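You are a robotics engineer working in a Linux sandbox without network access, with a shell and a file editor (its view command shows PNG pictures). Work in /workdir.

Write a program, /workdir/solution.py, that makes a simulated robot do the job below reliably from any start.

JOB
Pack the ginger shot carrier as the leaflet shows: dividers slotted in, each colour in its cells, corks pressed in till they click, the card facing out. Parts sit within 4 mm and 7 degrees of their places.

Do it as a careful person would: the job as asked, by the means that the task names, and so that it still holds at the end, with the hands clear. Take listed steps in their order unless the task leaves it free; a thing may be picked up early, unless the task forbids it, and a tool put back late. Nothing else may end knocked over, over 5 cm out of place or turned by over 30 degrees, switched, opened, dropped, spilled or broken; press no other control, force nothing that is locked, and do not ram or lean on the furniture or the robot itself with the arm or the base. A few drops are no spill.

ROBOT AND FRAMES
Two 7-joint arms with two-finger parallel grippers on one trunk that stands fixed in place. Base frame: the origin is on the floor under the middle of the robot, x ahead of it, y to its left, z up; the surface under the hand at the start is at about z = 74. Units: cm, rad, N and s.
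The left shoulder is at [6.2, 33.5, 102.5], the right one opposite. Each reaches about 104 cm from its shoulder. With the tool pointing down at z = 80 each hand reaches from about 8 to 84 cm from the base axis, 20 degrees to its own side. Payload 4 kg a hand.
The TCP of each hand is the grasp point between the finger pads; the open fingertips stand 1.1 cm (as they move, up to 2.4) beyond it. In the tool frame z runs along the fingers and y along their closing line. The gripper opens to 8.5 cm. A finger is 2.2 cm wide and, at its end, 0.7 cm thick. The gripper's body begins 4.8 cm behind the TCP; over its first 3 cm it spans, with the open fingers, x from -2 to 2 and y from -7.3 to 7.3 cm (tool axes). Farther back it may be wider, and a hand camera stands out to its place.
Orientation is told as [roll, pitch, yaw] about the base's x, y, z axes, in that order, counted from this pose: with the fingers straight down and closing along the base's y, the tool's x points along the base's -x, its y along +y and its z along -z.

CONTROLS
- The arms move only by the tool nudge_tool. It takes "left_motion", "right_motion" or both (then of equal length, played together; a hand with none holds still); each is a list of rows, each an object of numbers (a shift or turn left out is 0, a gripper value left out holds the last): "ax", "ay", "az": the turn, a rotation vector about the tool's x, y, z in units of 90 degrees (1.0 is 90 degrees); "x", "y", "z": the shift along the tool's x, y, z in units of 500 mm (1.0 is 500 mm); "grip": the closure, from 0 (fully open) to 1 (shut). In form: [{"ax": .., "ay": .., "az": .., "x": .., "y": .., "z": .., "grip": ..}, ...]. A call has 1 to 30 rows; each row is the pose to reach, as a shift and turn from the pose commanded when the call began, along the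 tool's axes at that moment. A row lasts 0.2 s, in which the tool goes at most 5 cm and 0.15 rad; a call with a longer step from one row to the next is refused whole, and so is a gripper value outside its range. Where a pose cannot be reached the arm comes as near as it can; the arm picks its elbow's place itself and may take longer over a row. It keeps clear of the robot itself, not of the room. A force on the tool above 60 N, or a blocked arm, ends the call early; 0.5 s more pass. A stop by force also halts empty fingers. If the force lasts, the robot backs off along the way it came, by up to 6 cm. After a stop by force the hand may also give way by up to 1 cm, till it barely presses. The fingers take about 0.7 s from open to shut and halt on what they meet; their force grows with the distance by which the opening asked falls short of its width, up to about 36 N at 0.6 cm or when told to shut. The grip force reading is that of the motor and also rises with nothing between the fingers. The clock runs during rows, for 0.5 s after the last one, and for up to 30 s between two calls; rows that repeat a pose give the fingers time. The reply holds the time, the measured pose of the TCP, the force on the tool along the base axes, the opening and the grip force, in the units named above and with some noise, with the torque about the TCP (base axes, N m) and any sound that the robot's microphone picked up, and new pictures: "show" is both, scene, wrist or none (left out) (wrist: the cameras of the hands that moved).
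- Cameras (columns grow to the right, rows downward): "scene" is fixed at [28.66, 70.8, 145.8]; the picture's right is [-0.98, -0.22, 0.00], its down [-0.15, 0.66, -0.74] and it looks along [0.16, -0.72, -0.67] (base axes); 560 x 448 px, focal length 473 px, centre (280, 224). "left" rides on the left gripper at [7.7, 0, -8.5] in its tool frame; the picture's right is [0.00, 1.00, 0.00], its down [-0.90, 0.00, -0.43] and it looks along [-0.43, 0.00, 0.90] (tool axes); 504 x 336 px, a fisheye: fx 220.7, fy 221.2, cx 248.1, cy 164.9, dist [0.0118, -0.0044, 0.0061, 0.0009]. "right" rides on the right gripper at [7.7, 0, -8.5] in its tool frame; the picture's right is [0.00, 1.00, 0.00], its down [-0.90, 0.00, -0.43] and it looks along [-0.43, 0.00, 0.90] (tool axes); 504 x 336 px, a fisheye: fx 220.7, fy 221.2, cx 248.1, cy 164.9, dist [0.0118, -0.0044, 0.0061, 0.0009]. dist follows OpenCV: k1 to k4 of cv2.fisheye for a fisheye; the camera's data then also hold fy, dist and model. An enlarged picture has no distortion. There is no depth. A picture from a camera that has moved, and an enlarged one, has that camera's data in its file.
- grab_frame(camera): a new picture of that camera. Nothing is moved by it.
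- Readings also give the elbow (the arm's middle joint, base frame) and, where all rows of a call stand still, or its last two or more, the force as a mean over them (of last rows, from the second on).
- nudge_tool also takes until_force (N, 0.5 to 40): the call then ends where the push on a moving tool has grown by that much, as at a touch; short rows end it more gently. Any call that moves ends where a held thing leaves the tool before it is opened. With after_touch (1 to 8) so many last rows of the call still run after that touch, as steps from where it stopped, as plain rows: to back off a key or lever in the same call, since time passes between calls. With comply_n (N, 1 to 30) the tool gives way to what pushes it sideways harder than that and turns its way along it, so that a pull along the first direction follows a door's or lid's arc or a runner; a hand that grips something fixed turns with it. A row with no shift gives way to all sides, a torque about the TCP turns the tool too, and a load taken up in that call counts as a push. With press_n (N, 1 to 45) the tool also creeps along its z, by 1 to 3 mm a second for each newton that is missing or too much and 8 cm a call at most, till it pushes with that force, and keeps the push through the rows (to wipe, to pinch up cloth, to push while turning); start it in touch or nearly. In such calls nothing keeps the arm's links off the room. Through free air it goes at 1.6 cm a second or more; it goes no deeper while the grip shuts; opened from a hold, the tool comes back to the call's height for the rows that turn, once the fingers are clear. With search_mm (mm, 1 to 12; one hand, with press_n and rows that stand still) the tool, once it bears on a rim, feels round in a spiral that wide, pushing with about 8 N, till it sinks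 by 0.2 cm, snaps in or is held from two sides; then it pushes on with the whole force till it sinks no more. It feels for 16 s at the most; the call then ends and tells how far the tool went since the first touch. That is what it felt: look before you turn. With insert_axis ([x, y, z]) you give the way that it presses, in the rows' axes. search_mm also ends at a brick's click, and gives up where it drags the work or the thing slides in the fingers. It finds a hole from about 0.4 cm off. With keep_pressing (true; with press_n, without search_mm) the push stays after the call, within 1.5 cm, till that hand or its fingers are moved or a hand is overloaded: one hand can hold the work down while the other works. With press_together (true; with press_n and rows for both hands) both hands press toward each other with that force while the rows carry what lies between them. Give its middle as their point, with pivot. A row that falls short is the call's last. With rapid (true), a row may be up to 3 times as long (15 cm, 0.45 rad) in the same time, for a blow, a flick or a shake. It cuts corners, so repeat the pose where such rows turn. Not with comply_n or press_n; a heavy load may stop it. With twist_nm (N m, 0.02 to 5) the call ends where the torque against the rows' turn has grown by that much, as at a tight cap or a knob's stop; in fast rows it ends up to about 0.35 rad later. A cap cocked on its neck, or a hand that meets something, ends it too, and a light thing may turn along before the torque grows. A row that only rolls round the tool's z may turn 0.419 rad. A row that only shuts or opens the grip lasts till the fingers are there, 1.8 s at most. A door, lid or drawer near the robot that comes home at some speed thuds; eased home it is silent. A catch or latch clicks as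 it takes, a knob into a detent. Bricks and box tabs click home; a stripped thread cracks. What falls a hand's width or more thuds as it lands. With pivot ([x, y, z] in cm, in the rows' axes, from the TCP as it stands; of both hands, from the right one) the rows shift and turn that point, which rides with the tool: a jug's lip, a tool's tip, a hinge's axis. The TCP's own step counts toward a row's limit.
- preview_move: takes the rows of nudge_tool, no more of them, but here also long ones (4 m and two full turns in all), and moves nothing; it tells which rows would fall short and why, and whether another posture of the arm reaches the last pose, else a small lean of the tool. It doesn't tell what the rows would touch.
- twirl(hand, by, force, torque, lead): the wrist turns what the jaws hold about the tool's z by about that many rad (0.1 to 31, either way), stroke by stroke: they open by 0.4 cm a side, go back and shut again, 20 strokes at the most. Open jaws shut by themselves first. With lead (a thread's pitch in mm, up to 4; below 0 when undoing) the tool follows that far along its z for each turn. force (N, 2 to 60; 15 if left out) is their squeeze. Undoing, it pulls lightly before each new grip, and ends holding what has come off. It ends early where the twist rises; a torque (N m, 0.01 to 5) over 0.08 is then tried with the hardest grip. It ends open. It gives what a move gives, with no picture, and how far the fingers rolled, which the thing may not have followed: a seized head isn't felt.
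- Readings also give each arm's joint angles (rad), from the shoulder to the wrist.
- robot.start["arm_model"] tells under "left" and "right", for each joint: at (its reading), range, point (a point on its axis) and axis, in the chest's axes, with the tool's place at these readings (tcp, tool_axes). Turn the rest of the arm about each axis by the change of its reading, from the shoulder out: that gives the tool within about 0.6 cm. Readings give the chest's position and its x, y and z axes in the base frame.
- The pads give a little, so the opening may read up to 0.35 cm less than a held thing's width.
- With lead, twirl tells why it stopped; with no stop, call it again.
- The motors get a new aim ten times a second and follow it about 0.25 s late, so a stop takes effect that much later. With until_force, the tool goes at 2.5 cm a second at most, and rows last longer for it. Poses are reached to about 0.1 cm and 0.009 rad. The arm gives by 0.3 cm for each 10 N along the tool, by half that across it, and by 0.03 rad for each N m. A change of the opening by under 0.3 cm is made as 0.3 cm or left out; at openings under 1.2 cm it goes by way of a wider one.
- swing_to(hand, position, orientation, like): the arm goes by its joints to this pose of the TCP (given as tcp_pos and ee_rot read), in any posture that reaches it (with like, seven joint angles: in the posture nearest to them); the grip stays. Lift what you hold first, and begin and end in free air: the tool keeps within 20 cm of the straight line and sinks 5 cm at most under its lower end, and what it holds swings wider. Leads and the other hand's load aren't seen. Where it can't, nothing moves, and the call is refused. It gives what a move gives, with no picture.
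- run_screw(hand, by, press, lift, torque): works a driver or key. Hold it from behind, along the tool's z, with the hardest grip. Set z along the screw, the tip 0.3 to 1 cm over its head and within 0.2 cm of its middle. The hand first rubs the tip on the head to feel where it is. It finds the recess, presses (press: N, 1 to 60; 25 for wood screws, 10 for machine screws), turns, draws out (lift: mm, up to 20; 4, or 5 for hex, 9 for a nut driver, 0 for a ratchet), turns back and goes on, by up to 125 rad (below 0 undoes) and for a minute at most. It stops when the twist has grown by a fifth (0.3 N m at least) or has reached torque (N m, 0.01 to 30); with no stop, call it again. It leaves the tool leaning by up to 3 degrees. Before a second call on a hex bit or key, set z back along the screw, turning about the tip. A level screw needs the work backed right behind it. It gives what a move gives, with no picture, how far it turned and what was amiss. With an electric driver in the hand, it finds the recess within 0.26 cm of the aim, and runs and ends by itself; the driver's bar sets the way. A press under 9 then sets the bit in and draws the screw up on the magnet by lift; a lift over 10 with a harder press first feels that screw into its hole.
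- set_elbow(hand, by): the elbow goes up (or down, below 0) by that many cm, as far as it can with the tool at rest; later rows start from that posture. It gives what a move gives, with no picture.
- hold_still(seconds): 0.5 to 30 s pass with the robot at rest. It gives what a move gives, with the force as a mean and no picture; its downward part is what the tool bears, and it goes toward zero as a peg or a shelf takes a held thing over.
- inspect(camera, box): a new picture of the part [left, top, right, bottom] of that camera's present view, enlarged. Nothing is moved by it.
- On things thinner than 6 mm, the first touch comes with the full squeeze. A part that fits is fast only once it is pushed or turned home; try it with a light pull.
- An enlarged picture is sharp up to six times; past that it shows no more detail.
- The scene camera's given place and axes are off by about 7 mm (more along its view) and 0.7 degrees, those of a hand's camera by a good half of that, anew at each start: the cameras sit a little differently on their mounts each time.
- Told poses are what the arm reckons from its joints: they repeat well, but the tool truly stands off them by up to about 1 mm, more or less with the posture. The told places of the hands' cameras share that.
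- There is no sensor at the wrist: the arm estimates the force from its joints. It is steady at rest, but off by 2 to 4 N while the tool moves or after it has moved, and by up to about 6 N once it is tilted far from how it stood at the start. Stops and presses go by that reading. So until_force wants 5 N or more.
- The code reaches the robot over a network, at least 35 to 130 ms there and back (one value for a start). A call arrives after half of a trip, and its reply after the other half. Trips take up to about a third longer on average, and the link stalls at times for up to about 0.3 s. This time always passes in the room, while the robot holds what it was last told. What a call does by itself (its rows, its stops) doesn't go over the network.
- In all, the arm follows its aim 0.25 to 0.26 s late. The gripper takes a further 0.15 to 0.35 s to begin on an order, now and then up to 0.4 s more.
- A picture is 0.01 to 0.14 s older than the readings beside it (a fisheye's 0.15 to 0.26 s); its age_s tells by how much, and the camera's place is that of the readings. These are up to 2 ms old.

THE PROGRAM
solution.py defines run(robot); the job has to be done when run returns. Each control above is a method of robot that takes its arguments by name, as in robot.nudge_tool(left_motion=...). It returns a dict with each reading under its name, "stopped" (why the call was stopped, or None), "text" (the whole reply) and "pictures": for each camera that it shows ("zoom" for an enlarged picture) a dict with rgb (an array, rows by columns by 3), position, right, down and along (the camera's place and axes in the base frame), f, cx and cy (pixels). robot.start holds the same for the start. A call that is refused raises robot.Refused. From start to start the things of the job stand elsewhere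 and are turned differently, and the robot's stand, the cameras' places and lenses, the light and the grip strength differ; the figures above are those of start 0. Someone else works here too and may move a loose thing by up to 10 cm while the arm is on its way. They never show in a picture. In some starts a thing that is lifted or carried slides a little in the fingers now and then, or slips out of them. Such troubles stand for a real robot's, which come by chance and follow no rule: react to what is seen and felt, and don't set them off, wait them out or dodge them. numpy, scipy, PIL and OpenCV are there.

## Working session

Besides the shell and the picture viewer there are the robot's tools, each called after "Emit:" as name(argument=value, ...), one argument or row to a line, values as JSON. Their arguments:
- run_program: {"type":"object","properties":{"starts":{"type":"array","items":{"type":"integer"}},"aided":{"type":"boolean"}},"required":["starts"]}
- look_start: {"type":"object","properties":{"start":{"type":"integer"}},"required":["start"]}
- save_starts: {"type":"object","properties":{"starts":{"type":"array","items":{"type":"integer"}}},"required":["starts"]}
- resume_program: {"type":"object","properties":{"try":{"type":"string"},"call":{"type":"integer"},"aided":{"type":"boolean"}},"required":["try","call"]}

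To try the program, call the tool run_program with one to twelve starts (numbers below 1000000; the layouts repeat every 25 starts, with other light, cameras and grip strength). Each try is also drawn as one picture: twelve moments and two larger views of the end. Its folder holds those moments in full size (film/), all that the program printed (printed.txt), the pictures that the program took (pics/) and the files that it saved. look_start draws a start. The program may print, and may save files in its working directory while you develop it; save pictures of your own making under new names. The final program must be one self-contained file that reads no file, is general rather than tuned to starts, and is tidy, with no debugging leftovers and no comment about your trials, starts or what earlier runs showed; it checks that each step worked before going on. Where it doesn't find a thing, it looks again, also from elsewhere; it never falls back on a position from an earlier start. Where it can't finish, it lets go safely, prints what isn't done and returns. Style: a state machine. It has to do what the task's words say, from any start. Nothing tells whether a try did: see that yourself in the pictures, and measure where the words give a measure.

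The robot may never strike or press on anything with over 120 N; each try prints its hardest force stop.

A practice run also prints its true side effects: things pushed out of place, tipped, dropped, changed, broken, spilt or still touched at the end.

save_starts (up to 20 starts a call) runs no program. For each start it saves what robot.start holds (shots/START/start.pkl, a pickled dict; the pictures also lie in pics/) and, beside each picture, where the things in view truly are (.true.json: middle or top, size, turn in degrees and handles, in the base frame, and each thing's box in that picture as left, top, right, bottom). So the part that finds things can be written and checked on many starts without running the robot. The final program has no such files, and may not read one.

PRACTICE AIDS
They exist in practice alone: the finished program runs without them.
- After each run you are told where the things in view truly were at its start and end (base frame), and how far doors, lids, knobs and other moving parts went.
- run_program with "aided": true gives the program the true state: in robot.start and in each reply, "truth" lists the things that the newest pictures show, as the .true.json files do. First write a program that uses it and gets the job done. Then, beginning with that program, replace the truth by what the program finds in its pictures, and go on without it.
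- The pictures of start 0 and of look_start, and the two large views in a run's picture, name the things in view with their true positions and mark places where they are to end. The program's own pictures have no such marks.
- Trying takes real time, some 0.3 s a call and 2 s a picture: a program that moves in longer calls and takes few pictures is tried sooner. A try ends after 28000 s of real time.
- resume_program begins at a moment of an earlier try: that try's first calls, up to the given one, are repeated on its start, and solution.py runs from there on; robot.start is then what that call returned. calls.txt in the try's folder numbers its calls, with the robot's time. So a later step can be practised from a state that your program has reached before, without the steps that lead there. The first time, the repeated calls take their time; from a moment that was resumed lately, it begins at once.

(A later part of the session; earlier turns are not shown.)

```bash
cd /workdir; cat dev/src/f_plan.py
```

```text
# ---------------------------------------------------------------------------- planning

STEEPEST = 1.0            # the most that a hand leans near the table
TIPPING = 0.7             # the lean at which a divider is let go to lie flat
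HOVER = 6.0               # how far above its grasp a hand stops to look
LOW_LIFT = 3.0            # how far over the board a part is carried where the way is free
SAFE_FROM_EDGE = 13.0     # a bottle that falls over so far from the table's edge stays on it
MARGINS = (0.18, 0.18, 0.08)    # from the joints' limits, try by try: the real elbow may go elsewhere than foreseen
SPARE_OPENINGS = (1.6, 0.9)
FACE_GRIPS = {            # how deep a plate is taken, and how far from its middle: the best first
    SHORT: (2.2, (1.5, 0, 3, -1.5, -3)), HANDLE: (2.2, (-1.5, -3, 0, 3, -4)), CARD: (0.9, (2, 0, -2))}
EDGE_GRIPS = {            # the heights of the two edges that are pinched, and how far from the middle
    SHORT: (0, SHORT_HEIGHT, (3.9, -3.9, 2.5, -2.5)), HANDLE: (11.0, 12.45, (1.5, -1.5))}
HAND_OVER_POSE = np.array([45.0, 17.0, 98.5, 0.0, 0.0, np.pi])      # of the left hand, before it presents a divider
PRESENTING = np.array([0.0, -20.4, 0.0, np.pi / 2, 0.0, 0.0])
GIVER_ROOM = box((-2.25, 2.25), (-7.2, 7.2), (-30, 4))              # what the other hand keeps out of
YAW_CHANGES = np.array(sorted(np.arange(-5, 7) * np.pi / 6, key=abs))


def hand_balls(opening):
    """Balls (x, y, z, radius) in the tool's frame that cover the hand, the bulky parts with room to spare."""
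    tip, half = fingertip(opening), opening / 2
    finger = [(x, half + out, tip - up, radius) for up, out, radius, width in (
        (0.35, 0.35, 0.36, 0.8), (1.0, 0.42, 0.43, 0.75), (1.8, 0.55, 0.56, 0.6), (2.6, 0.7, 0.7, 0.5),
        (3.4, 0.8, 0.8, 0.4), (4.3, 1.6, 1.0, 0.5), (5.2, 2.2, 1.05, 0.7), (5.2, 0.6, 1.0, 1.0))
        for x in (-width, 0, width)]
    finger += [(x, y, z, 1.3) for x in (-0.8, 0.8) for z in (-4.6, -6.2, -7.8)
               for y in (1.0, 3.0, 5.0 + opening / 7.5)]
    body = [(0, 0, z, 4.3) for z in range(-11, -18, -3)] + [(0, 0, z, 5.5) for z in range(-22, -35, -4)]
    body += [(8.2, 0, -9.9, 2.4), (5.5, 0, -11.5, 2.2)] + [(-4.6, y, z, 1.9) for y in (-1, 1) for z in (-9.3, -11.7)]
    body += [(x, y, -15.4, 2.6) for x in (4.5, 6.8) for y in (-3.2, 0, 3.2)]
    return np.array(finger + [(x, -y, z, r) for x, y, z, r in finger] + body)


def loaded_balls(opening, shape, hold):
    """The hand's balls, and points on the part that it holds."""
    points = np.vstack([along_lines(hull, np.roll(hull, -1, axis=0), 1.5)[0] for hull in shape.hulls])
    return np.vstack([hand_balls(opening), np.c_[hold(points), np.zeros(len(points))]])


def clearance(balls, poses, solids, enough=3.0):
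    """The least gap between the solids and the balls, which ride on the tool through the poses."""
    centres = np.vstack([tool_frame(pose)(balls[:, :3]) for pose in poses])
    return gap_between(centres, np.tile(balls[:, 3], len(poses)), solids, enough)


def gap_between(centres, radii, solids, enough=3.0):
    for solid in solids:
        near = np.linalg.norm(centres - solid.frame.p, axis=1) - radii < np.linalg.norm(solid.half) + enough
        if near.any():
            enough = min(enough, (solid.distance(centres[near]) - radii[near]).min())
    return enough


@dataclass
class Grasp:
    hold: Frame           # the part's frame in the tool's
    pose: np.ndarray
    way_in: np.ndarray    # the shift from where the hand stops to look to the pose
    width: float
    opening: float
    cost: float

    @property
    def release(self):
        return min(self.opening, self.width + 0.9)


@dataclass
class Plan:
    arm: Arm
    part: Part
    grasp: Grasp
    goal: Frame = None        # where the part is to be let go; None if the other hand is to take it
    goal_yaw: float = 0.0     # of the hand, with its winding
    packs: bool = False       # whether the goal is the part's place in the crate


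def alike(pose, other, angle):
    return np.abs(pose - other)[:3].max() < 1.2 and np.abs(wrap(pose - other))[3:].max() < angle


def signed_tilt(frame, yaw):
    """How far a frame's z leans toward the direction `yaw`."""
    return np.arctan2(frame.R[:2, 2] @ (np.cos(yaw), np.sin(yaw)), frame.R[2, 2])


def round_grasps(part, ground, pitches):
    """Ways to take a bottle or a cork across its axis, with the fingers closing level."""
    axis = part.frame.R[:, 2]
    if abs(axis[2]) > 0.995:
        yaws, variants = np.linspace(0, 2 * np.pi, 24, endpoint=False), [(0, 0), (0.5, 0), (-0.5, 0)]
    else:
        yaws, variants = np.arctan2(axis[1], axis[0]) + np.array([0, np.pi]), [(0, 0), (0, 0.35), (0, 0.6)]
    if part.shape is CORK:
        height, depth, width = 1.9, 0.65, 2 * CAP_RADIUS
    elif axis[2] > 0.9:
        height, depth, width = *((8.8, 0.7) if any(pitches) else (8.5, 0.9)), 2 * NECK_RADIUS
    else:
        height, depth, width = 4.2, 0.9, 2 * BOTTLE_RADIUS
    contact = part.frame(height * Z)
    for yaw, pitch, spare, (shift, less) in itertools.product(yaws, pitches, SPARE_OPENINGS, variants):
        pose = np.r_[contact + shift * turn(yaw * Z)[:, 0], 0, pitch, yaw]
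        pose[:3] += (depth - less - fingertip(width)) * tool_frame(pose).R[:, 2]
        lowest = contact[2] - (depth - less) * np.cos(pitch) - 1.1 * abs(np.sin(pitch))
        pose[2] += max(0, ground + 0.22 - lowest)
        yield Grasp(tool_frame(pose).inverse() @ part.frame, pose, -HOVER * Z, width, width + spare,
                    abs(pitch) + 0.3 * (spare < 1) + 2 * (less + abs(shift)))


def face_grasps(part, pitches):
    """Ways to take a plate by its faces, from its top."""
    half_width, _, top = part.shape.hulls[0].max(0)
    depth, shifts = FACE_GRIPS[part.shape]
    for side, pitch, shift, spare in itertools.product(SIGNS, pitches, shifts, SPARE_OPENINGS):
        tool = tool_frame(np.array([0, side * shift, top, 0, pitch, side * np.pi / 2]))
        tool = tool @ Frame((depth - fingertip(2 * half_width)) * Z)
        yield Grasp(tool.inverse(), tool_pose(part.frame @ tool), -HOVER * part.frame.R[:, 2], 2 * half_width,
                    2 * half_width + spare, abs(pitch) + 0.3 * (spare < 1) + abs(shift - shifts[0]) / 3)


def edge_grasps(part, arm):
    """Ways to pinch a lying divider by two of its edges, so that its top is up once the arm presents it."""
    low, high, shifts = EDGE_GRIPS[part.shape]
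    width = high - low
    for shift, slant, depth in itertools.product(shifts, (0, -0.2, 0.2), np.arange(-0.15, 0.7, 0.05)):
        closing = arm.mirror[1] * part.frame.R @ turn(slant * Y) @ Z
        down = np.cross(part.frame.R[:, 1], closing)
        down *= -np.sign(down[2])
        beyond = depth + abs(slant) * width / 2 - fingertip(width)
        tool = Frame(part.frame((0, shift, low + width / 2)) + beyond * down,
                     np.c_[np.cross(closing, down), closing, down])
        yield Grasp(tool.inverse() @ part.frame, tool_pose(tool), HOVER * down, width, width + 1.1,
                    40 * abs(slant) - 10 * depth - abs(shift))


def corner_grasps(part):
    """Ways to take a steep divider by its faces, whichever of its corners is up."""
    normal, width = part.frame.R[:, 0], 2 * part.shape.hulls[0].max(0)[0]
    corners = np.unique(part.shape.hulls[0] * (0, 1, 1), axis=0) @ part.frame.R.T + part.frame.p - part.middle
    for side, swing, spare in itertools.product(SIGNS, (0, -0.35, 0.35), SPARE_OPENINGS):
        closing, down = side * normal, turn(swing * normal) @ unit(normal[2] * normal - Z)
        heights = -corners @ down
        for corner, height in zip(corners, heights):
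            if height > max(2.9, heights.max() - 2):
                tool = Frame(part.middle + (1 - 2.8 / height) * corner - fingertip(width) * down,
                             np.c_[np.cross(closing, down), closing, down])
                yield Grasp(tool.inverse() @ part.frame, tool_pose(tool), HOVER * down, width, width + spare,
                            3 * abs(swing) + 0.3 * (spare < 1))


class Planner:
    """Finds grasps and routes that keep the hand and the arm clear of the scene."""

    def __init__(self, arms):
        self.arms, self.scene, self.margin = arms, None, MARGINS[0]
        self.blocked = []      # grasp poses at which the hand met something or got no hold
        self.robot_solids = {arm: [] for arm in arms}
        for arm in arms:
            parked = PARK_POSE * arm.mirror
            _, _, points = arm.chain.forward(np.array(PARK_POSTURE))
            column = rod(points[1] - 30 * Z, points[1], 6.5)
            body = [rod(points[1], points[3], 9), rod(points[3], points[5], 9), rod(points[5], parked[:3] + 8 * Z, 11)]
            for other in arms:
                self.robot_solids[other] += [column] + body * (other is not arm)

    def solids(self, arm, without=None):
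        return self.robot_solids[arm] + (self.scene.solids(without) if self.scene else [])

    def route(self, start, goal, balls, solids, shoulder=None):
        """Waypoints up, across and down; given a shoulder, the ways up and down slant toward it where it is far.

        The way across lies above the height of a bottle, in case one stands where it isn't known.
        """
        if np.linalg.norm((goal - start)[:2]) < 1.5 and np.abs(goal - start)[3:].max() < 0.15:
            return [goal]
        floor = self.scene.origin.p[2] + BOTTLE_HEIGHT + 1 if self.scene else 0
        lows = [pose[2] + max(0, floor - (tool_frame(pose)(balls[:, :3])[:, 2] - balls[:, 3]).min())
                for pose in (start, goal)]
        for height in min(lows) + np.arange(0, 36, 2.0):
            legs = []
            for pose, low in zip((start, goal), lows):
                top = moved(pose, (max(height, low) - pose[2]) * Z)
                inward = np.zeros(3) if shoulder is None else (shoulder - pose[:3]) * (1, 1, 0)
                pull = np.clip(np.linalg.norm(inward) - 54, 0, 10)
                legs.append([moved(pose, min(3.2, top[2] - pose[2]) * Z), moved(top, pull * unit(inward))] if pull else [top])
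            way = legs[0] + legs[1][::-1]
            poses = [way[0]] + [pose for leg in zip(way, way[1:]) for pose in steps(*leg, 2.0)]
            if clearance(balls, poses, solids, 1.3) > 1.2:
                return [pose for before, pose in zip([start] + way, way + [goal]) if not np.allclose(before, pose)]
        return None

    def follow(self, arm, joints, waypoints, solids, margin):
        """The arm's joints at the end of the waypoints; None if it can't follow them or its forearm isn't clear."""
        forearm = []
        for start, goal in zip(waypoints, waypoints[1:]):
            for pose in steps(start, goal, 7.0, 0.25):
                joints = arm.chain.track(joints, tool_frame(pose), margin)
                if joints is None:
                    return None
                forearm.append(np.linspace(*arm.chain.forward(joints)[2][[3, 5]], 5))
        centres = np.vstack(forearm)
        return joints if gap_between(centres, np.full(len(centres), 6.0), solids, 1.0) > 0 else None

    def travel(self, arm, start, joints, goal, balls, solids, beyond=(), margin=0.05):
        """Waypoints to a pose, in whichever winding of the wrist gets there and on by the changes `beyond`."""
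        change = wrap(goal[5] - start[5])
        yaws = start[5] + np.array([change, change - 2 * np.pi * np.sign(change)])
        for yaw, shoulder in itertools.product(yaws, (None, arm.chain.points[1])):
            if abs(joints[6] - arm.mirror[5] * (yaw - start[5])) > 4.2:
                continue
            wound = np.r_[goal[:5], yaw]
            waypoints = self.route(start, wound, balls, solids, shoulder)
            if waypoints is None:
                continue
            onward = [moved(wound, change) for change in beyond]
            end = self.follow(arm, joints, [start, *waypoints, *onward], solids, margin)
            if end is not None:
                return waypoints, end
        return None, None

    def low_way(self, arm, part, balls, goal, beyond):
        """Waypoints that keep a part just clear of the board, as near to a goal as a straight line is free."""
        solids = self.solids(arm, part)
        lifted = moved(arm.aim, max(self.scene.origin.p[2] + LOW_LIFT - part.lowest, 1) * Z)
        least = np.clip(clearance(balls, [lifted], solids), 0.4, 1.3) - 0.1
        brink = min(self.scene.from_edge(lifted[:3]), SAFE_FROM_EDGE) - 0.1
        toward, ends = (goal - lifted)[:3] * (1, 1, 0), []

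        def free(pose):
            return clearance(balls, [pose], solids, 1.3) > least and self.scene.from_edge(pose[:3]) > brink

        for angle in (0, -0.35, 0.35, -0.7, 0.7):
            way = steps(lifted, moved(lifted, np.cos(angle) * turn(angle * Z) @ toward), 1.0)
            ends += list(itertools.takewhile(free, way))[-1:]
        for end in sorted(ends, key=lambda pose: np.linalg.norm((goal - pose)[:2])):
            joints = self.follow(arm, arm.joints, [arm.aim, lifted, end], solids, self.margin)
            if joints is not None and self.travel(arm, end, joints, goal, balls, solids, beyond, self.margin)[0]:
                return [lifted, end]
        return []

    def grasps(self, part, pitches):
        if part.shape in PLATES:
            return face_grasps(part, pitches)
        return round_grasps(part, float(self.scene.ground(part.middle)), pitches)

    def clear_grasps(self, arm, part, grasps, yaw_now):
        """Those of the grasps that the hand can come down to, the best first and no two alike."""
        solids = [solid for solid in self.solids(arm, part) if solid.distance(part.middle[None])[0] < 45]
        rated, given = [], []
        for grasp in grasps:
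            balls = hand_balls(grasp.opening)
            if grasp.width > 5:      # wide fingers reach farther as they close
                balls = np.vstack([balls, hand_balls(grasp.width)])
            gap = clearance(balls, [grasp.pose], solids, 1.5)
            if gap > 0.12 and -tool_frame(grasp.pose).R[2, 2] > np.cos(STEEPEST + 0.01):
                grasp.cost += 0.4 * (1.5 - gap) ** 2 + 0.05 * abs(wrap(grasp.pose[5] - yaw_now))
                grasp.cost += 10 * sum(alike(grasp.pose, pose, 0.15) for pose in self.blocked)
                rated.append(grasp)
        for grasp in sorted(rated, key=lambda grasp: grasp.cost):
            if any(alike(grasp.pose, pose, 0.01) for pose in given):
                continue
            way_in = [moved(grasp.pose, -share * grasp.way_in) for share in np.arange(0.15, 2.3, 0.25)]
            if clearance(hand_balls(grasp.opening), way_in, solids, 0.2) > 0.12:
                given.append(grasp.pose)
                yield grasp

    def reach(self, arm, start, joints, grasp):
        """The grasp as the wrist winds to it, and the joints there; None if it is out of reach."""
        waypoints, joints = self.travel(arm, start, joints, moved(grasp.pose, -grasp.way_in), hand_balls(grasp.opening),
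                                        self.solids(arm), [grasp.way_in], self.margin)
        return waypoints and (replace(grasp, pose=np.r_[grasp.pose[:5], waypoints[-1][5]]), joints)

    def deliver(self, arm, part, grasp, joints, goal, rise):
        """The hand's pose and the joints with the part at a goal; None if there is no clear way."""
        solids = self.solids(arm, part)
        pose = tool_pose(goal @ grasp.hold.inverse())
        way_down = [moved(pose, height * Z) for height in np.arange(0, rise + 8, 1.5)]
        if clearance(hand_balls(grasp.release), way_down, solids, 0.2) < 0.05:
            return None
        balls = loaded_balls(grasp.width, part.shape, grasp.hold)
        waypoints, joints = self.travel(arm, grasp.pose, joints, moved(pose, rise * Z), balls, solids,
                                        [-rise * Z, 4 * Z], self.margin)
        return waypoints and (moved(waypoints[-1], (4 - rise) * Z), joints)

    def packing(self, arm, part, place, giver=None):
        """A plan that takes a standing part to its place in the crate, maybe out of a giver's hand."""
        target = self.scene.crate.frame @ place.frame.shifted(place.drop * Z)
        for pitches in ((0,), (-0.3, 0.3, -0.55, 0.55)):
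            grasps = [grasp for grasp in self.grasps(part, pitches) if not giver
                      or clearance(hand_balls(grasp.opening), [grasp.pose], [GIVER_ROOM.within(giver.frame)]) > 0]
            for grasp in itertools.islice(self.clear_grasps(arm, part, grasps, arm.aim[5]), 24):
                reached = self.reach(arm, arm.aim, arm.joints, grasp)
                if not reached:
                    continue
                grasp, joints = reached
                if part.shape in PLATES:
                    goals = [target] + [target @ placed((0, 0, 0), np.pi)] * (part.shape is not CARD)
                    goals.sort(key=lambda goal: abs(wrap(goal.yaw - part.frame.yaw)))
                else:
                    outward = self.scene.crate.frame.yaw + np.pi * (place.frame.p[0] > 0)
                    goals = [Frame(target.p, self.righted(grasp, yaw, 0.0)[0]) for yaw in (outward, outward + np.pi)]
                for goal in goals:
                    if end := self.deliver(arm, part, grasp, joints, goal, place.rise):
                        return Plan(arm, part, grasp, goal, end[0][5], True)
        return None

    def handing_over(self, arm, part):
        """A plan that pinches a lying divider and presents it to the other hand."""
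        for grasp in self.clear_grasps(arm, part, edge_grasps(part, arm), arm.aim[5]):
            if reached := self.reach(arm, arm.aim, arm.joints, grasp):
                grasp, joints = reached
                balls = loaded_balls(grasp.width, part.shape, grasp.hold)
                if self.travel(arm, grasp.pose, joints, HAND_OVER_POSE * arm.mirror, balls, self.solids(arm, part),
                               [PRESENTING * arm.mirror], self.margin)[0]:
                    return Plan(arm, part, grasp)
        return None

    @staticmethod
    def righted(grasp, yaw, tilt):
        """A held part's axes with the hand at a yaw and pitched till the part has that tilt; and that pitch."""
        now = signed_tilt(tool_frame(grasp.pose) @ grasp.hold, grasp.pose[5])
        pitch = min((grasp.pose[4] + wrap(s * tilt - now) for s in SIGNS), key=abs)
        return tool_frame(np.array([0, 0, 0, 0, pitch, yaw])).R @ grasp.hold.R, pitch

    def free_spots(self, arm, part, away_from=None):
        """Spots on the board with room round them and handy for the arm, the best first."""
        scene = self.scene
        spots = scene.origin(ground_grid((-15, 11), (-36, 37), 2.0))
        room = np.min([solid.distance(spots + 0.7 * Z) for other in scene.parts(part) for solid in other.solids]
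                      + [RACK.within(scene.origin).distance(spots)], axis=0)
        if away_from is not None:
            room = np.minimum(room, np.linalg.norm((spots - away_from)[:, :2], axis=1) - 6)
        span = np.linalg.norm((spots - arm.chain.points[1])[:, :2], axis=1)
        scores = (np.minimum(room, 11) - 0.4 * np.maximum(np.abs(span - 44) - 6, 0)
                  - 0.08 * np.linalg.norm(spots - part.middle, axis=1)
                  - 0.5 * np.maximum(SAFE_FROM_EDGE - scene.from_edge(spots), 0))
        scores[room < min(part.radius * (part.frame.tilt > 0.5) + 3.5, 9.5)] = -np.inf
        return [spots[i] for i in itertools.islice(peaks(spots, scores, -99, 5.0), 8)]

    def setting_down(self, arm, part, tilt, away_from=None):
        """A plan that sets a bottle or cork on a free spot with the given tilt, from where it can be taken on."""
        spots = self.free_spots(arm, part, away_from)
        for grasp in itertools.islice(self.turning_grasps(arm, part, tilt, arm.aim[5]), 8):
            reached = self.reach(arm, arm.aim, arm.joints, grasp)
            if not reached:
                continue
            grasp, joints = reached
            for spot, change in itertools.product(spots, YAW_CHANGES):
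                laid = resting(part.shape, spot + 0.05 * Z, turned=self.righted(grasp, grasp.pose[5] + change, tilt)[0])
                end = self.deliver(arm, part, grasp, joints, laid.frame, 2.0)
                if end and (tilt < 0.1 or self.can_turn(arm, part, laid, *end)):
                    return Plan(arm, part, grasp, laid.frame, end[0][5], False)
        return None

    def laying_flat(self, arm, part):
        """A plan that leans a divider so far over a free spot that it sinks flat there."""
        spots = self.free_spots(arm, part)
        for grasp in itertools.islice(self.clear_grasps(arm, part, corner_grasps(part), arm.aim[5]), 8):
            reached = self.reach(arm, arm.aim, arm.joints, grasp)
            if not reached:
                continue
            grasp, joints = reached
            for spot, change, side in itertools.product(spots, YAW_CHANGES, SIGNS):
                hand = tool_frame(np.array([0, 0, 0, side * TIPPING, 0, grasp.pose[5] + change]))
                laid = resting(part.shape, spot + 0.05 * Z, turned=hand.R @ grasp.hold.R)
                if end := self.deliver(arm, part, grasp, joints, laid.frame, 2.0):
                    return Plan(arm, part, grasp, laid.frame, end[0][5], False)
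        return None

    def turning_grasps(self, arm, part, tilt, yaw_now):
        """The clear grasps from which the hand can bring a part to a tilt without leaning too far."""
        half = abs(part.frame.tilt - tilt) / 2
        pitches = sorted({round(s * half + extra, 2) for s in SIGNS for extra in (0, -0.2, 0.2, -0.45, 0.45)})
        grasps = self.grasps(part, [pitch for pitch in pitches if abs(pitch) <= STEEPEST])
        rated = [(max(abs(grasp.pose[4]), abs(self.righted(grasp, 0, tilt)[1])), grasp)
                 for grasp in self.clear_grasps(arm, part, grasps, yaw_now)]
        rated.sort(key=lambda pair: 3 * pair[0] + pair[1].cost - abs(pair[1].pose[4]))
        return [grasp for lean, grasp in rated if lean <= STEEPEST]

    def can_turn(self, arm, part, laid, pose, joints):
        """Whether the part, once it lies so, can be taken for its next turn toward upright."""
        kept, part.frame = part.frame, laid.frame
        options = self.turning_grasps(arm, part, tilts_for(part)[0], pose[5])[:3]
        possible = any(self.reach(arm, pose, joints, grasp) for grasp in options)
        part.frame = kept
        return possible


def tilts_for(part):
    """How to set a part down: a quarter turn nearer to upright, or else as it is."""
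    quarters = round(part.frame.tilt / (np.pi / 2))
    return [quarter * np.pi / 2 for quarter in (quarters - 1, quarters) if quarter >= 0]
```

```bash
cd /workdir; sed -n 1,330p dev/src/g_job.py
```

```text
# ---------------------------------------------------------------------------- the job

BOARD_HEIGHT = 75.0       # roughly; the crate tells it exactly
SURVEY_HEIGHT = 30.0      # of the hand over the board: above the leaflet and all else
ENTRY_GAP = 0.5           # a part is lined up this far above where it enters
IN_HAND = [0.1, 0.04, 0.4, 0.003, 0.04, 0.003]    # spreads for `fit`: a part slides down along the pads and swings
PINCHED = [0.3, 0.03, 0.15, 0.1, 0.1, 0.003]      # the same for a divider that is held by its edges
ENTRY_OFFSETS = [(0, 0), (0, 0), (0, 0.08), (0, -0.08), (0.07, 0), (-0.07, 0), (0, 0.16), (0, -0.16)]   # across, along
CALIBRATION_SIGHTS = [    # the left hand's yaw, pitch and roll, and how far it stands to its own side
    (0.1, 0, 0, 24), (0.1, 0, 0.25, 0), (0.1, -0.3, -0.2, 0), (0.3, 0, 0, -15), (1.57, 0.1, 0, 0),
    (3.1, -0.1, 0, 0), (3.1, 0, 0, 24)]
SLIPPED = "the held thing left"


@dataclass(eq=False)
class Place:
    shape: Shape
    frame: Frame              # of the packed part, in the crate's axes
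    depth: float              # how far the part goes in
    seat: "Place" = None      # a cork's bottle
    drop: float = 0.0         # the part is let go this far above its place
    ahead: float = 0.0        # its hold is measured this far in front of the crate, over the bare board
    part: Part = None
    tries: int = 0
    silent: bool = False      # a cork that gave no click

    @property
    def rise(self):
        return self.depth - self.drop + (2.0 if self.seat else ENTRY_GAP + 0.7)


def leaflet_places():
    """The places in the leaflet's order. Ginger stands on the left, seen from the card's side."""
    floor = CRATE_FLOOR * Z
    shorts = [Place(SHORT, placed(floor + s * CELL / 2 * Y, np.pi / 2), CRATE_TOP - CRATE_FLOOR) for s in SIGNS]
    bottles = [Place(shape, Frame(floor + CELL * (row * X + column * Y)), SHORT_HEIGHT)
               for shape, column in zip(BOTTLES, (1, 0, -1)) for row in (0.5, -0.5)]
    corks = [Place(CORK, bottle.frame.shifted((BOTTLE_HEIGHT - PLUG_LENGTH) * Z), PLUG_LENGTH, bottle)
             for bottle in bottles]
    card = Place(CARD, Frame((HOLDER_X, 0, HOLDER_LEDGE)), HOLDER_TOP - HOLDER_LEDGE, drop=1.75, ahead=1.6)
    return [*shorts, Place(HANDLE, Frame(floor), SHORT_HEIGHT), *bottles, *corks, card]


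def apart(shape, one, other):
    """How far any point of a shape lies between two of its frames."""
    return np.linalg.norm(one(shape.hulls[0]) - other(shape.hulls[0]), axis=1).max()


def in_place(part, nominal):
    middle = part.shape.hulls[0].mean(0)
    return np.linalg.norm(part.frame(middle) - nominal(middle)) < 0.4 and part.frame.tilt < 0.1


class State(enum.Enum):
    FIND_CRATE = enum.auto()
    SURVEY = enum.auto()
    SEARCH = enum.auto()
    STUDY = enum.auto()
    CHOOSE = enum.auto()
    GRASP = enum.auto()
    HAND_OVER = enum.auto()
    CARRY = enum.auto()
    SET_DOWN = enum.auto()
    INSERT = enum.auto()
    PRESS = enum.auto()
    PUT_BACK = enum.auto()
    FOLLOW_CRATE = enum.auto()
    CHECK = enum.auto()
    FINISH = enum.auto()
    DONE = enum.auto()


class Slipped(Exception):
    """The held part has left the fingers."""


class Packer:
    """The state machine: each state is a method of its name that returns the next state."""

    def __init__(self, robot):
        readings = dict(robot.start)
        self.robot = robot
        self.arms = [Arm(robot, side, readings) for side in ("left", "right")]
        self.planner = Planner(self.arms)
        self.places = leaflet_places()
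        self.scene = None
        self.busy = None          # the arm that isn't parked
        self.plan = None
        self.hold = None          # the held part's frame in the tool's
        self.way_back = None      # the hand's pose that returns that part to where it was
        self.views, self.barren = [], []      # the last survey or search, and the spots ruled out in it
        self.lost_at = None
        self.surveys = self.crate_searches = 0

    def run(self):
        state = State.FIND_CRATE
        while state is not State.DONE:
            try:
                state = getattr(self, state.name.lower())()
            except Slipped:
                state = self.after_slip()

    @property
    def place(self):
        return next((place for place in self.places if not place.part), None)

    # ---- moving

    def park(self, arm):
        """Take an arm out of the way, and put its elbow back up."""
        parked = PARK_POSE * arm.mirror
        waypoints, _ = self.planner.travel(arm, arm.aim, arm.joints, parked, hand_balls(arm.opening),
                                           self.planner.solids(arm))
        stop = arm.move(*waypoints or [moved(arm.aim, max(parked[2] - arm.aim[2], 0) * Z)])
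        if stop or np.abs(wrap(arm.joints - PARK_POSTURE)).max() > 0.5:
            arm.reset_posture()
        self.busy = None

    def go(self, arm, pose, beyond=(), opening=None):
        """Travel to a pose by a clear route, if there is one that lets the arm go on by the shifts `beyond`."""
        part = self.plan.part if self.hold else None
        balls = loaded_balls(arm.opening, part.shape, self.hold) if part else hand_balls(opening or arm.opening)
        waypoints, _ = self.planner.travel(arm, arm.aim, arm.joints, pose, balls,
                                           self.planner.solids(arm, part), beyond)
        if not waypoints:
            return False
        if self.busy not in (arm, None):
            self.park(self.busy)
        self.busy = arm
        if len(waypoints) > 1 and np.allclose(waypoints[0][:2], arm.aim[:2]):
            self.checked(arm.move(waypoints.pop(0), stride=2.0 if part else 4.8))
        return not self.checked(arm.move(*waypoints, opening=opening, stride=3.5 if part else 4.8, settle=True))

    def checked(self, stop):
        """The reason for a stop, unless it is that the held part is gone."""
        if self.hold and (SLIPPED in (stop or "") or self.plan.arm.opening < self.plan.grasp.width / 2 - 0.2):
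            raise Slipped
        return stop

    def arms_for(self, point):
        return sorted(self.arms, key=lambda arm: np.linalg.norm(point - arm.chain.points[1]) - 8 * (arm is self.busy))

    def sight(self, arm, poses, target, radius):
        """A picture of a target from the first of the poses that the arm can get to, or None."""
        for pose in poses:
            way_down = [moved(pose, height * Z) for height in range(0, 16, 2)]
            if clearance(hand_balls(arm.opening), way_down, self.planner.solids(arm)) > 1.5 and self.go(arm, pose):
                return arm.look(target, radius)
        return None

    def look_round(self, target, radius, distance, facing=None):
        """Pictures of a spot from several sides; if it can be, with the hand's yaw near `facing`."""
        for arm, farther in itertools.product(self.arms_for(target), (0, 7)):
            yaws = (arm.aim[5] if facing is None else facing) + YAW_CHANGES
            views = [self.sight(arm, [arm.sight_pose(target, distance + farther, yaw, pitch, roll) for yaw in yaws],
                                target, radius) for pitch, roll in ((0.1, 0.3), (0.1, -0.3), (-0.35, 0))]
            views = [view for view in views if view]
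            if len(views) > 1:
                return views
        return []

    # ---- finding things

    def find_crate(self):
        """Find the crate, and calibrate each hand's camera on it."""
        for arm in self.arms:
            arm.move(moved(arm.aim, max(PARK_POSE[2] - arm.aim[2], 0) * Z))
        for arm in sorted(self.arms, key=lambda arm: -abs(arm.aim[1])):
            arm.reset_posture()
        crate, views, self.busy = None, [], None
        arms = self.arms[::-1] if self.crate_searches % 2 else self.arms
        for arm, (x, y) in itertools.product(arms, ((48, 20), (48, -2), (60, 10), (36, 10))):
            if not crate and self.go(arm, np.array([x, y, PARK_POSE[2], 0, 0, np.pi / 2]) * arm.mirror):
                views.append(arm.look(np.array([x, 0, BOARD_HEIGHT]), 28))
                crate = find_crate(views, BOARD_HEIGHT) if len(views) > 1 else None
        if not crate:
            return self.look_again()
        left, right = self.arms
        crate = self.calibrate(left, crate)
        seen = self.calibrate(right, crate)
        if min(crate.match, seen.match) < SURE[CRATE] + 0.1 or apart(CRATE, crate.frame, seen.frame) > 0.6:
            return self.look_again()
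        right.offset = seen.frame.p - crate.frame.p
        right.aim = moved(right.aim, -right.offset)
        self.scene = self.planner.scene = Scene(crate)
        return State.SURVEY

    def look_again(self):
        """Forget what was made of a crate that wasn't clearly seen."""
        for arm in self.arms:
            arm.mount_error = Frame()
        self.crate_searches += 1
        return State.FIND_CRATE if self.crate_searches < 3 else State.FINISH

    def calibrate(self, arm, crate):
        """Fit the crate and the mounting of the arm's camera to pictures from several sides."""
        middle, side = crate.frame(3 * Z), arm.mirror[5]
        views = [self.sight(arm, [moved(arm.sight_pose(middle, 26, side * yaw, pitch, side * roll), side * shift * Y)
                                  for shift in (aside, aside + 5)], middle, 11.5)
                 for yaw, pitch, roll, aside in CALIBRATION_SIGHTS]
        views = [view for view in views if view]
        for reach in (1.5, 0.2):
            crate = fit(crate, views, [2, 2, 1, 1e-4, 1e-4, 0.1], reach, calibrate=True)
        return crate

    def survey(self):
        """Look over the whole table, each time from other places."""
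        origin, views = self.scene.origin, []
        yaw, shift = np.pi / 2 + (0, -1.0, 1.0)[self.surveys % 3], (0, 7, -4)[self.surveys % 3]
        for arm in sorted(self.arms, key=lambda arm: arm is not self.busy):
            for index, across in enumerate((-2, 12, 26, 40, 54)):
                row = origin((0, arm.mirror[1] * (across + shift), 0))
                stations = [np.array([x, row[1] + 3 * arm.mirror[1], row[2] + SURVEY_HEIGHT, 0, 0, yaw * arm.mirror[5]])
                            for x in ((46, 38), (58, 52, 44))[index % 2]]
                if any(self.go(arm, station) for station in stations):
                    views += [arm.look(row + ahead * X, 17) for ahead in (-5, 20)]
        self.surveys += 1
        if not self.scene.leaflet:
            self.scene.find_leaflet(views)
        self.scene.drop_absent(views)
        self.views, self.barren = views, []
        return State.STUDY

    def search(self):
        """Look round the spot where a part was lost."""
        self.views, self.barren = self.look_round(self.lost_at, 16, 30), []
        self.scene.drop_absent(self.views)
        return State.STUDY

    def study(self):
        """Take stock, and look closely at one part that seems not to stand upright."""
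        scene = self.scene
        scene.take_stock(self.views, self.barren)
        doubtful = [part for part in scene.loose if not part.studied]
        if not doubtful:
            self.surveys *= not scene.complete
            return State.CHOOSE if scene.complete or self.surveys >= 3 else State.SURVEY
        spot = doubtful[0].middle
        views = self.look_round(spot, doubtful[0].radius + 4, 21)
        scene.loose = [part for part in scene.loose if part.studied]
        scene.take_stock(views, likely=[spot])
        for part in scene.loose:
            part.studied |= np.linalg.norm(part.middle - spot) < part.radius + 2
        self.barren.append(spot)
        return State.STUDY

    def lose(self, part):
        """Give a part up as gone from where it was."""
        self.scene.loose = [other for other in self.scene.loose if other is not part]
        self.lost_at = part.middle
        self.lost_at[2] = self.scene.ground(self.lost_at) + 2
        return State.SEARCH

    def after_slip(self):
        arm, part = self.plan.arm, self.plan.part
        print(f"The {part.shape.name} slipped out of the fingers.")
        part.frame, self.hold = arm.frame @ self.hold, None
        arm.move(moved(arm.aim, 8 * Z))
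        return self.lose(part)

    # ---- packing

    def choose(self):
        """Plan how to fill the next place: at once, or by first turning or moving a part."""
        place = self.place
        if not place or place.tries >= 12:
            return State.FINISH
        place.tries += 1
        for margin in MARGINS:
            self.planner.margin = margin
            self.plan = next((plan for plan in self.plans_for(place) if plan), None)
            if self.plan:
                return State.GRASP
            if self.busy:
                self.park(self.busy)
        return State.SURVEY if place.tries < 3 else State.FINISH

    def plans_for(self, place):
        """Plans toward filling a place, the most direct first; None for each that doesn't work out."""
        planner, scene = self.planner, self.scene
        parts = [part for part in scene.loose if part.shape is place.shape]
        parts.sort(key=lambda part: np.linalg.norm(part.middle - scene.crate.middle))
        yield from self.plans_with(parts, place)
        for part in parts:
            near = [other for other in scene.loose if other.shape not in PLATES
                    and 0 < np.linalg.norm(other.middle - part.middle) < 15]
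            near.sort(key=lambda other: np.linalg.norm(other.middle - part.middle))
            for count, other in enumerate(near, 1):
                loose, scene.loose = scene.loose, [kept for kept in scene.loose if kept not in near[:count]]
                in_the_way = any(self.plans_with([part], place))
                scene.loose = loose
                if in_the_way:
                    yield from (planner.setting_down(arm, other, tilt, part.middle)
                                for tilt in tilts_for(other) for arm in self.arms_for(other.middle))

    def plans_with(self, parts, place):
        """Plans that pack one of the parts, else that turn one toward upright, else that carry one to more room."""
        pairs = [(arm, part) for part in parts for arm in self.arms_for(part.middle)]
        leaning = STEEPEST if place.shape in PLATES else 0.3
        yield from (self.planner.packing(arm, part, place) for arm, part in pairs if part.frame.tilt < leaning)
        if place.shape in DIVIDERS:
            yield from (self.planner.handing_over(arm, part) for arm, part in pairs if part.frame.tilt > 0.6)
            yield from (self.planner.laying_flat(arm, part) for arm, part in pairs if part.frame.tilt > 0.6)
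        elif place.shape is not CARD:
            for step in (0, 1):
                yield from (self.planner.setting_down(arm, part, tilt)
                            for arm, part in pairs for tilt in tilts_for(part)[step:step + 1])

    def grasp(self):
        plan = self.plan
        if not self.approach():
            self.park(plan.arm)
            return State.CHOOSE
        if not self.take():
            return self.lose(plan.part)
        return State.CARRY if plan.goal else State.HAND_OVER

    def approach(self):
        grasp = self.plan.grasp
        return self.go(self.plan.arm, moved(grasp.pose, -grasp.way_in), [grasp.way_in], grasp.opening)

    def take(self):
        """Come down round the part, looking twice that it is still there, and close; says whether it is held."""
        arm, part, grasp = self.plan.arm, self.plan.part, self.plan.grasp
        hover = arm.aim.copy()
        pose = np.r_[grasp.pose[:3], hover[3:]]
        contact = grasp.hold.inverse()(fingertip(grasp.width) * Z)      # in the part's axes
        for guards in ({"until_force": 6}, {}):
```

```bash
cd /workdir; sed -n 330,600p dev/src/g_job.py
```

```text
        for guards in ({"until_force": 6}, {}):
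            seen = self.scene.refit(part, [arm.look(part.middle, part.radius + 1.5)])
            hidden = seen.points < 20
            seen = part if hidden else seen
            shift = seen.frame(contact) - part.frame(contact)
            pose = moved(pose, shift)
            gone = not hidden and (seen.match < 0.75 * SURE[part.shape] or np.linalg.norm(shift) > 0.8)
            if gone or arm.move(pose, settle=True, **guards):
                self.planner.blocked.append(grasp.pose)
                arm.move(hover)
                return False
            part.frame = seen.frame if part.frame.tilt % np.pi > 0.1 else part.frame.shifted(shift)
        arm.grip(0)
        if not -0.45 < arm.opening - grasp.width < 0.3 or arm.opening < 0.05:
            self.planner.blocked.append(grasp.pose)
            arm.grip(grasp.opening)
            arm.move(hover)
            return False
        # The fingers centre and square what they close on.
        hold = arm.frame.inverse() @ part.frame
        squared = turn(np.cross(hold.R @ grasp.hold.R[1], Y)) @ hold.R
        self.hold = grasp.hold = Frame(hold(contact) * (1, 0, 1) - squared @ contact, squared)
        self.way_back = arm.pose
        return True

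    def hand_over(self):
        """Hold a pinched divider upright in the air, and take it by its faces with the other hand."""
        pinch, giver, part = self.plan, self.plan.arm, self.plan.part
        taker = next(arm for arm in self.arms if arm is not giver)
        stood_up = placed(np.r_[part.middle[:2], part.lowest], part.frame.yaw)
        if not self.go(giver, HAND_OVER_POSE * giver.mirror, [PRESENTING * giver.mirror]):
            return State.PUT_BACK
        waiting = giver.aim
        if not self.checked(giver.move(moved(waiting, PRESENTING * giver.mirror), stride=3.5, settle=True)):
            part.frame = giver.frame @ self.hold
            view = giver.look(part.middle, part.radius + 1.5)
            part.frame = self.scene.refit(part, [view], PINCHED, about=view.tool).frame
            pinched = self.hold, self.way_back
            self.plan, self.hold, self.busy = self.planner.packing(taker, part, self.place, giver), None, taker
            if self.plan and self.approach() and self.take():
                giver.grip(pinch.grasp.opening)
                giver.move(moved(giver.aim, -HOVER * giver.frame.R[:, 2]), waiting)
                self.park(giver)
                self.way_back, self.busy = tool_pose(stood_up @ self.hold.inverse()), taker
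                return State.CARRY
            self.park(taker)
            self.plan, (self.hold, self.way_back), self.busy = pinch, pinched, giver
        self.checked(giver.move(waiting, stride=3.5))
        return State.PUT_BACK

    def carry(self):
        """Bring the part over its goal; glass and what rolls stays low while all that stands about is known."""
        plan, arm, part = self.plan, self.plan.arm, self.plan.part
        rise = self.place.rise if plan.packs else 2.0
        pose = tool_pose(plan.goal.shifted(rise * Z) @ self.hold.inverse(), plan.goal_yaw)
        if part.shape not in PLATES and self.scene.complete:
            balls = loaded_balls(arm.opening, part.shape, self.hold)
            self.checked(arm.move(*self.planner.low_way(arm, part, balls, pose, [-rise * Z]), stride=2.0))
        if not self.go(arm, pose, [-rise * Z]):
            return State.PUT_BACK
        return State.INSERT if plan.packs else State.SET_DOWN

    def measure_hold(self, views):
        """See how the part sits in the fingers, starting from where it last clearly slid to."""
        part, grasp, tool = self.plan.part, self.plan.grasp, views[0].tool
        pads = placed(tool(1.5 * Z), tool.yaw)
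        for _ in range(3):
            part.frame = tool @ grasp.hold
            seen = self.scene.refit(part, views, IN_HAND, 0.7, about=pads, finest=0.06)
            if seen.match < SURE[part.shape]:
                break
            self.hold = tool.inverse() @ seen.frame
            if apart(part.shape, self.hold, grasp.hold) < 0.35:
                break
            grasp.hold = self.hold
        part.frame = tool @ self.hold

    def release(self, way_out=Z):
        arm, part = self.plan.arm, self.plan.part
        part.frame, self.hold = arm.frame @ self.hold, None
        arm.grip(self.plan.grasp.release)
        arm.move(moved(arm.aim, HOVER * way_out), stride=2.0, settle=True)

    def set_down(self):
        """Lower the part onto the board at the planned tilt and let go."""
        plan, arm, part = self.plan, self.plan.arm, self.plan.part
        self.measure_hold([arm.look(arm.frame(self.hold.p), part.radius + 2)])
        grasp = replace(plan.grasp, hold=self.hold, pose=arm.aim)
        goal = Part(part.shape, plan.goal)
        turned = part.frame.R if part.shape in PLATES else self.planner.righted(grasp, arm.aim[5], plan.goal.tilt)[0]
        laid = resting(part.shape, np.r_[goal.middle[:2], goal.lowest], turned=turned)
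        pose = tool_pose(laid.frame @ self.hold.inverse(), arm.aim[5])
        self.checked(arm.move(moved(pose, 0.6 * Z), stride=1.0))
        self.checked(arm.move(moved(pose, -0.15 * Z), stride=0.15, until_force=5))
        if part.shape in PLATES:
            self.release(-arm.frame.R[:, 2])
            return self.lose(part)
        self.release()
        part.frame = laid.frame
        seen = self.scene.refit(part, [arm.look(part.middle, part.radius + 1.5)])
        part.frame = seen.frame
        return State.CHOOSE if seen.match > SURE[part.shape] + 0.1 else self.lose(part)

    def seated_frame(self, views):
        """Where the held part belongs, as these views have it; None if they don't show the crate where it was."""
        scene, place, part = self.scene, self.place, self.plan.part
        if place.seat:
            bottle = scene.refit(place.seat.part, views, [0.2, 0.2, 0.02, 1e-3, 1e-3, 1e-3], 0.5, finest=0.06)
            if bottle.match < 0.75 * SURE[bottle.shape]:
                return None
            spot = bottle.frame((BOTTLE_HEIGHT - PLUG_LENGTH) * Z)
        else:
            crate = scene.refit(scene.crate, views, [0.2, 0.2, 0.04, 1e-4, 1e-4, 0.01], 0.5, finest=0.06)
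            if crate.match < SURE[CRATE]:
                return None
            scene.move_crate(crate.frame)
            target = scene.crate.frame @ place.frame
            if part.shape in PLATES:
                return target @ placed((0, 0, 0), np.pi * (abs(wrap(target.yaw - part.frame.yaw)) > np.pi / 2))
            spot = target.p
        return Frame(spot, turn(np.cross(part.frame.R[:, 2], Z)) @ part.frame.R)

    def look_at_work(self):
        """Pictures of the held part and what lies under it; of a plate, also of its nearer corner."""
        arm, shape = self.plan.arm, self.plan.part.shape
        frame = arm.frame @ self.hold
        if shape not in PLATES:
            return [arm.look(frame(Z), 4 if shape is CORK else 7)]
        corner = max(shape.hulls[0][shape.hulls[0][:, 2] == 0], key=lambda point: self.hold(point)[0])
        return [arm.look(frame(corner), 3), arm.look(frame(2 * Z), 12)]

    def line_up(self, height, offset):
        """Bring the held part over its place, or that far beside it.

        Gives the hand's height with the part seated, or None if the place isn't seen.
        """
        arm, place = self.plan.arm, self.place
        tolerance = 0.025 if place.shape in PLATES else 0.06
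        if place.ahead:
            self.checked(arm.move(moved(arm.aim, self.scene.crate.frame.R @ (-place.ahead * X)), settle=True))
        for look in range(1 if place.ahead else 3):
            views = self.look_at_work()
            self.measure_hold(views)
            target = self.seated_frame(views)
            if not target:
                return None
            seated = tool_pose(target @ Frame((*offset, 0)) @ self.hold.inverse(), arm.aim[5])
            goal = moved(seated, height * Z)
            error = tool_frame(goal)(self.hold.p) - arm.frame(self.hold.p)
            if look and np.abs(error[:2]).max() < 1.6 * tolerance and abs(goal[5] - arm.pose[5]) < tolerance / 6:
                break
            self.checked(arm.home_in(goal, self.hold.p, tolerance))
        return seated[2]

    def insert(self):
        """Line the part up, lower it by feel, and let go once it is seated."""
        arm, place = self.plan.arm, self.place
        arm.clicked = False
        for offset in ENTRY_OFFSETS:
            seated = self.line_up(place.depth + (1.5 if place.seat else ENTRY_GAP), offset)
            if seated is None:
                break
            above = arm.pose
            if self.push_home(seated):
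                proud = place.shape in DIVIDERS and arm.pose[2] > seated + 0.2
                self.release()
                return State.PRESS if place.seat or proud else State.CHECK
            self.checked(arm.move(moved(above, 0.7 * Z), stride=1.0, settle=True))
        return State.PUT_BACK

    def sink_to(self, height, force, stride=0.5):
        """Lower the hand to a height; says whether it got there without a push of that force."""
        arm = self.plan.arm
        return not self.checked(arm.move(np.r_[arm.pose[:2], height, arm.pose[3:]], stride=stride, until_force=force))

    def push_home(self, height):
        """Lower the lined-up part till the hand is at that height; says whether it is then seated."""
        arm, place = self.plan.arm, self.place
        if place.shape is CORK:
            self.sink_to(height, 9, 0.2)
            return arm.pose[2] < height + 0.9
        if place.shape in PLATES:
            entry = height + (place.depth if place.shape is CARD else CRATE_TOP - CRATE_FLOOR)
            if not self.sink_to(entry - 0.9, 6, 0.15):
                return False
            if place.shape is CARD:
                return True
            before = self.hold
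            self.measure_hold(self.look_at_work())
            if apart(place.shape, before, self.hold) > 0.5:
                return False
        if not self.sink_to(height + 0.6, 10):
            return False
        self.sink_to(height - 0.8, 6, 0.15)
        return True

    def press(self):
        """Press the part home with the shut fingertips, a cork till it clicks: in a grip it would slide."""
        arm, part, place = self.plan.arm, self.plan.part, self.place
        arm.grip(0)
        touch = np.r_[part.frame(part.shape.height * Z) + fingertip(0) * Z, 0, 0, arm.aim[5]]
        above = moved(touch, HOVER * Z)
        for force in (30, 36, 44) if place.seat else (20,):
            arm.move(above, moved(touch, Z), settle=True)
            self.sink_to(touch[2] - 0.5, 6, 0.3)
            arm.press(force)
            arm.move(above, stride=2.0, settle=True)
            if arm.clicked:
                break
        place.silent = part.shape is CORK and not arm.clicked
        return State.CHECK

    def put_back(self):
        """Return a part that can't be packed to where it was taken from."""
        arm, part = self.plan.arm, self.plan.part
        if self.go(arm, moved(self.way_back, 3 * Z)):
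            self.checked(arm.home_in(np.r_[moved(self.way_back, 2 * Z)[:5], arm.aim[5]], self.hold.p, 0.03))
        self.sink_to(self.way_back[2], 6, 0.3)
        self.release()
        self.lose(part)
        return State.FOLLOW_CRATE

    def follow_crate(self):
        self.scene.follow_crate(self.look_round(self.scene.crate.middle, 19, 34))
        return State.SEARCH

    def check(self):
        """See that the part sits in its place: from above and, if in doubt, from other sides."""
        scene, place, part = self.scene, self.place, self.plan.part
        nominal = scene.crate.frame @ place.frame
        part.frame = Frame(np.r_[part.frame.p[:2], nominal.p[2]], nominal.R)
        for doubt in (False, True):
            if doubt or part.shape in PLATES:
                facing = nominal.yaw + 0.8 * doubt if part.shape in PLATES else None
                views = self.look_round(part.middle, part.radius + 2, 24, facing)
            else:
                views = [self.plan.arm.look(part.middle, part.radius + 1.5)]
            seen = scene.refit(part, views, [0.15, 0.15, 0.1 + 0.4 * doubt, 0.02, 0.02, 0.02], 0.5)
            found = seen.match > (0.8 if doubt else 1) * SURE[part.shape]
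            if found and in_place(seen, nominal):
                part.frame = Frame(np.r_[seen.frame.p[:2], nominal.p[2]], nominal.R)
                scene.loose.remove(part)
                scene.packed.append(part)
                place.part = part
                return State.CHOOSE
        part.frame = seen.frame
        return State.CHOOSE if found else self.lose(part)

    def finish(self):
        """Let go, take the hands clear and say how the job stands."""
        if self.hold:
            self.release()
        if self.busy:
            self.park(self.busy)
        undone = [place.shape.name + " (no click)" * place.silent
                  for place in self.places if place.silent or not place.part]
        print("Not done: " + ", ".join(undone) if undone else "The carrier is packed.")
        return State.DONE


def run(robot):
    Packer(robot).run()
```

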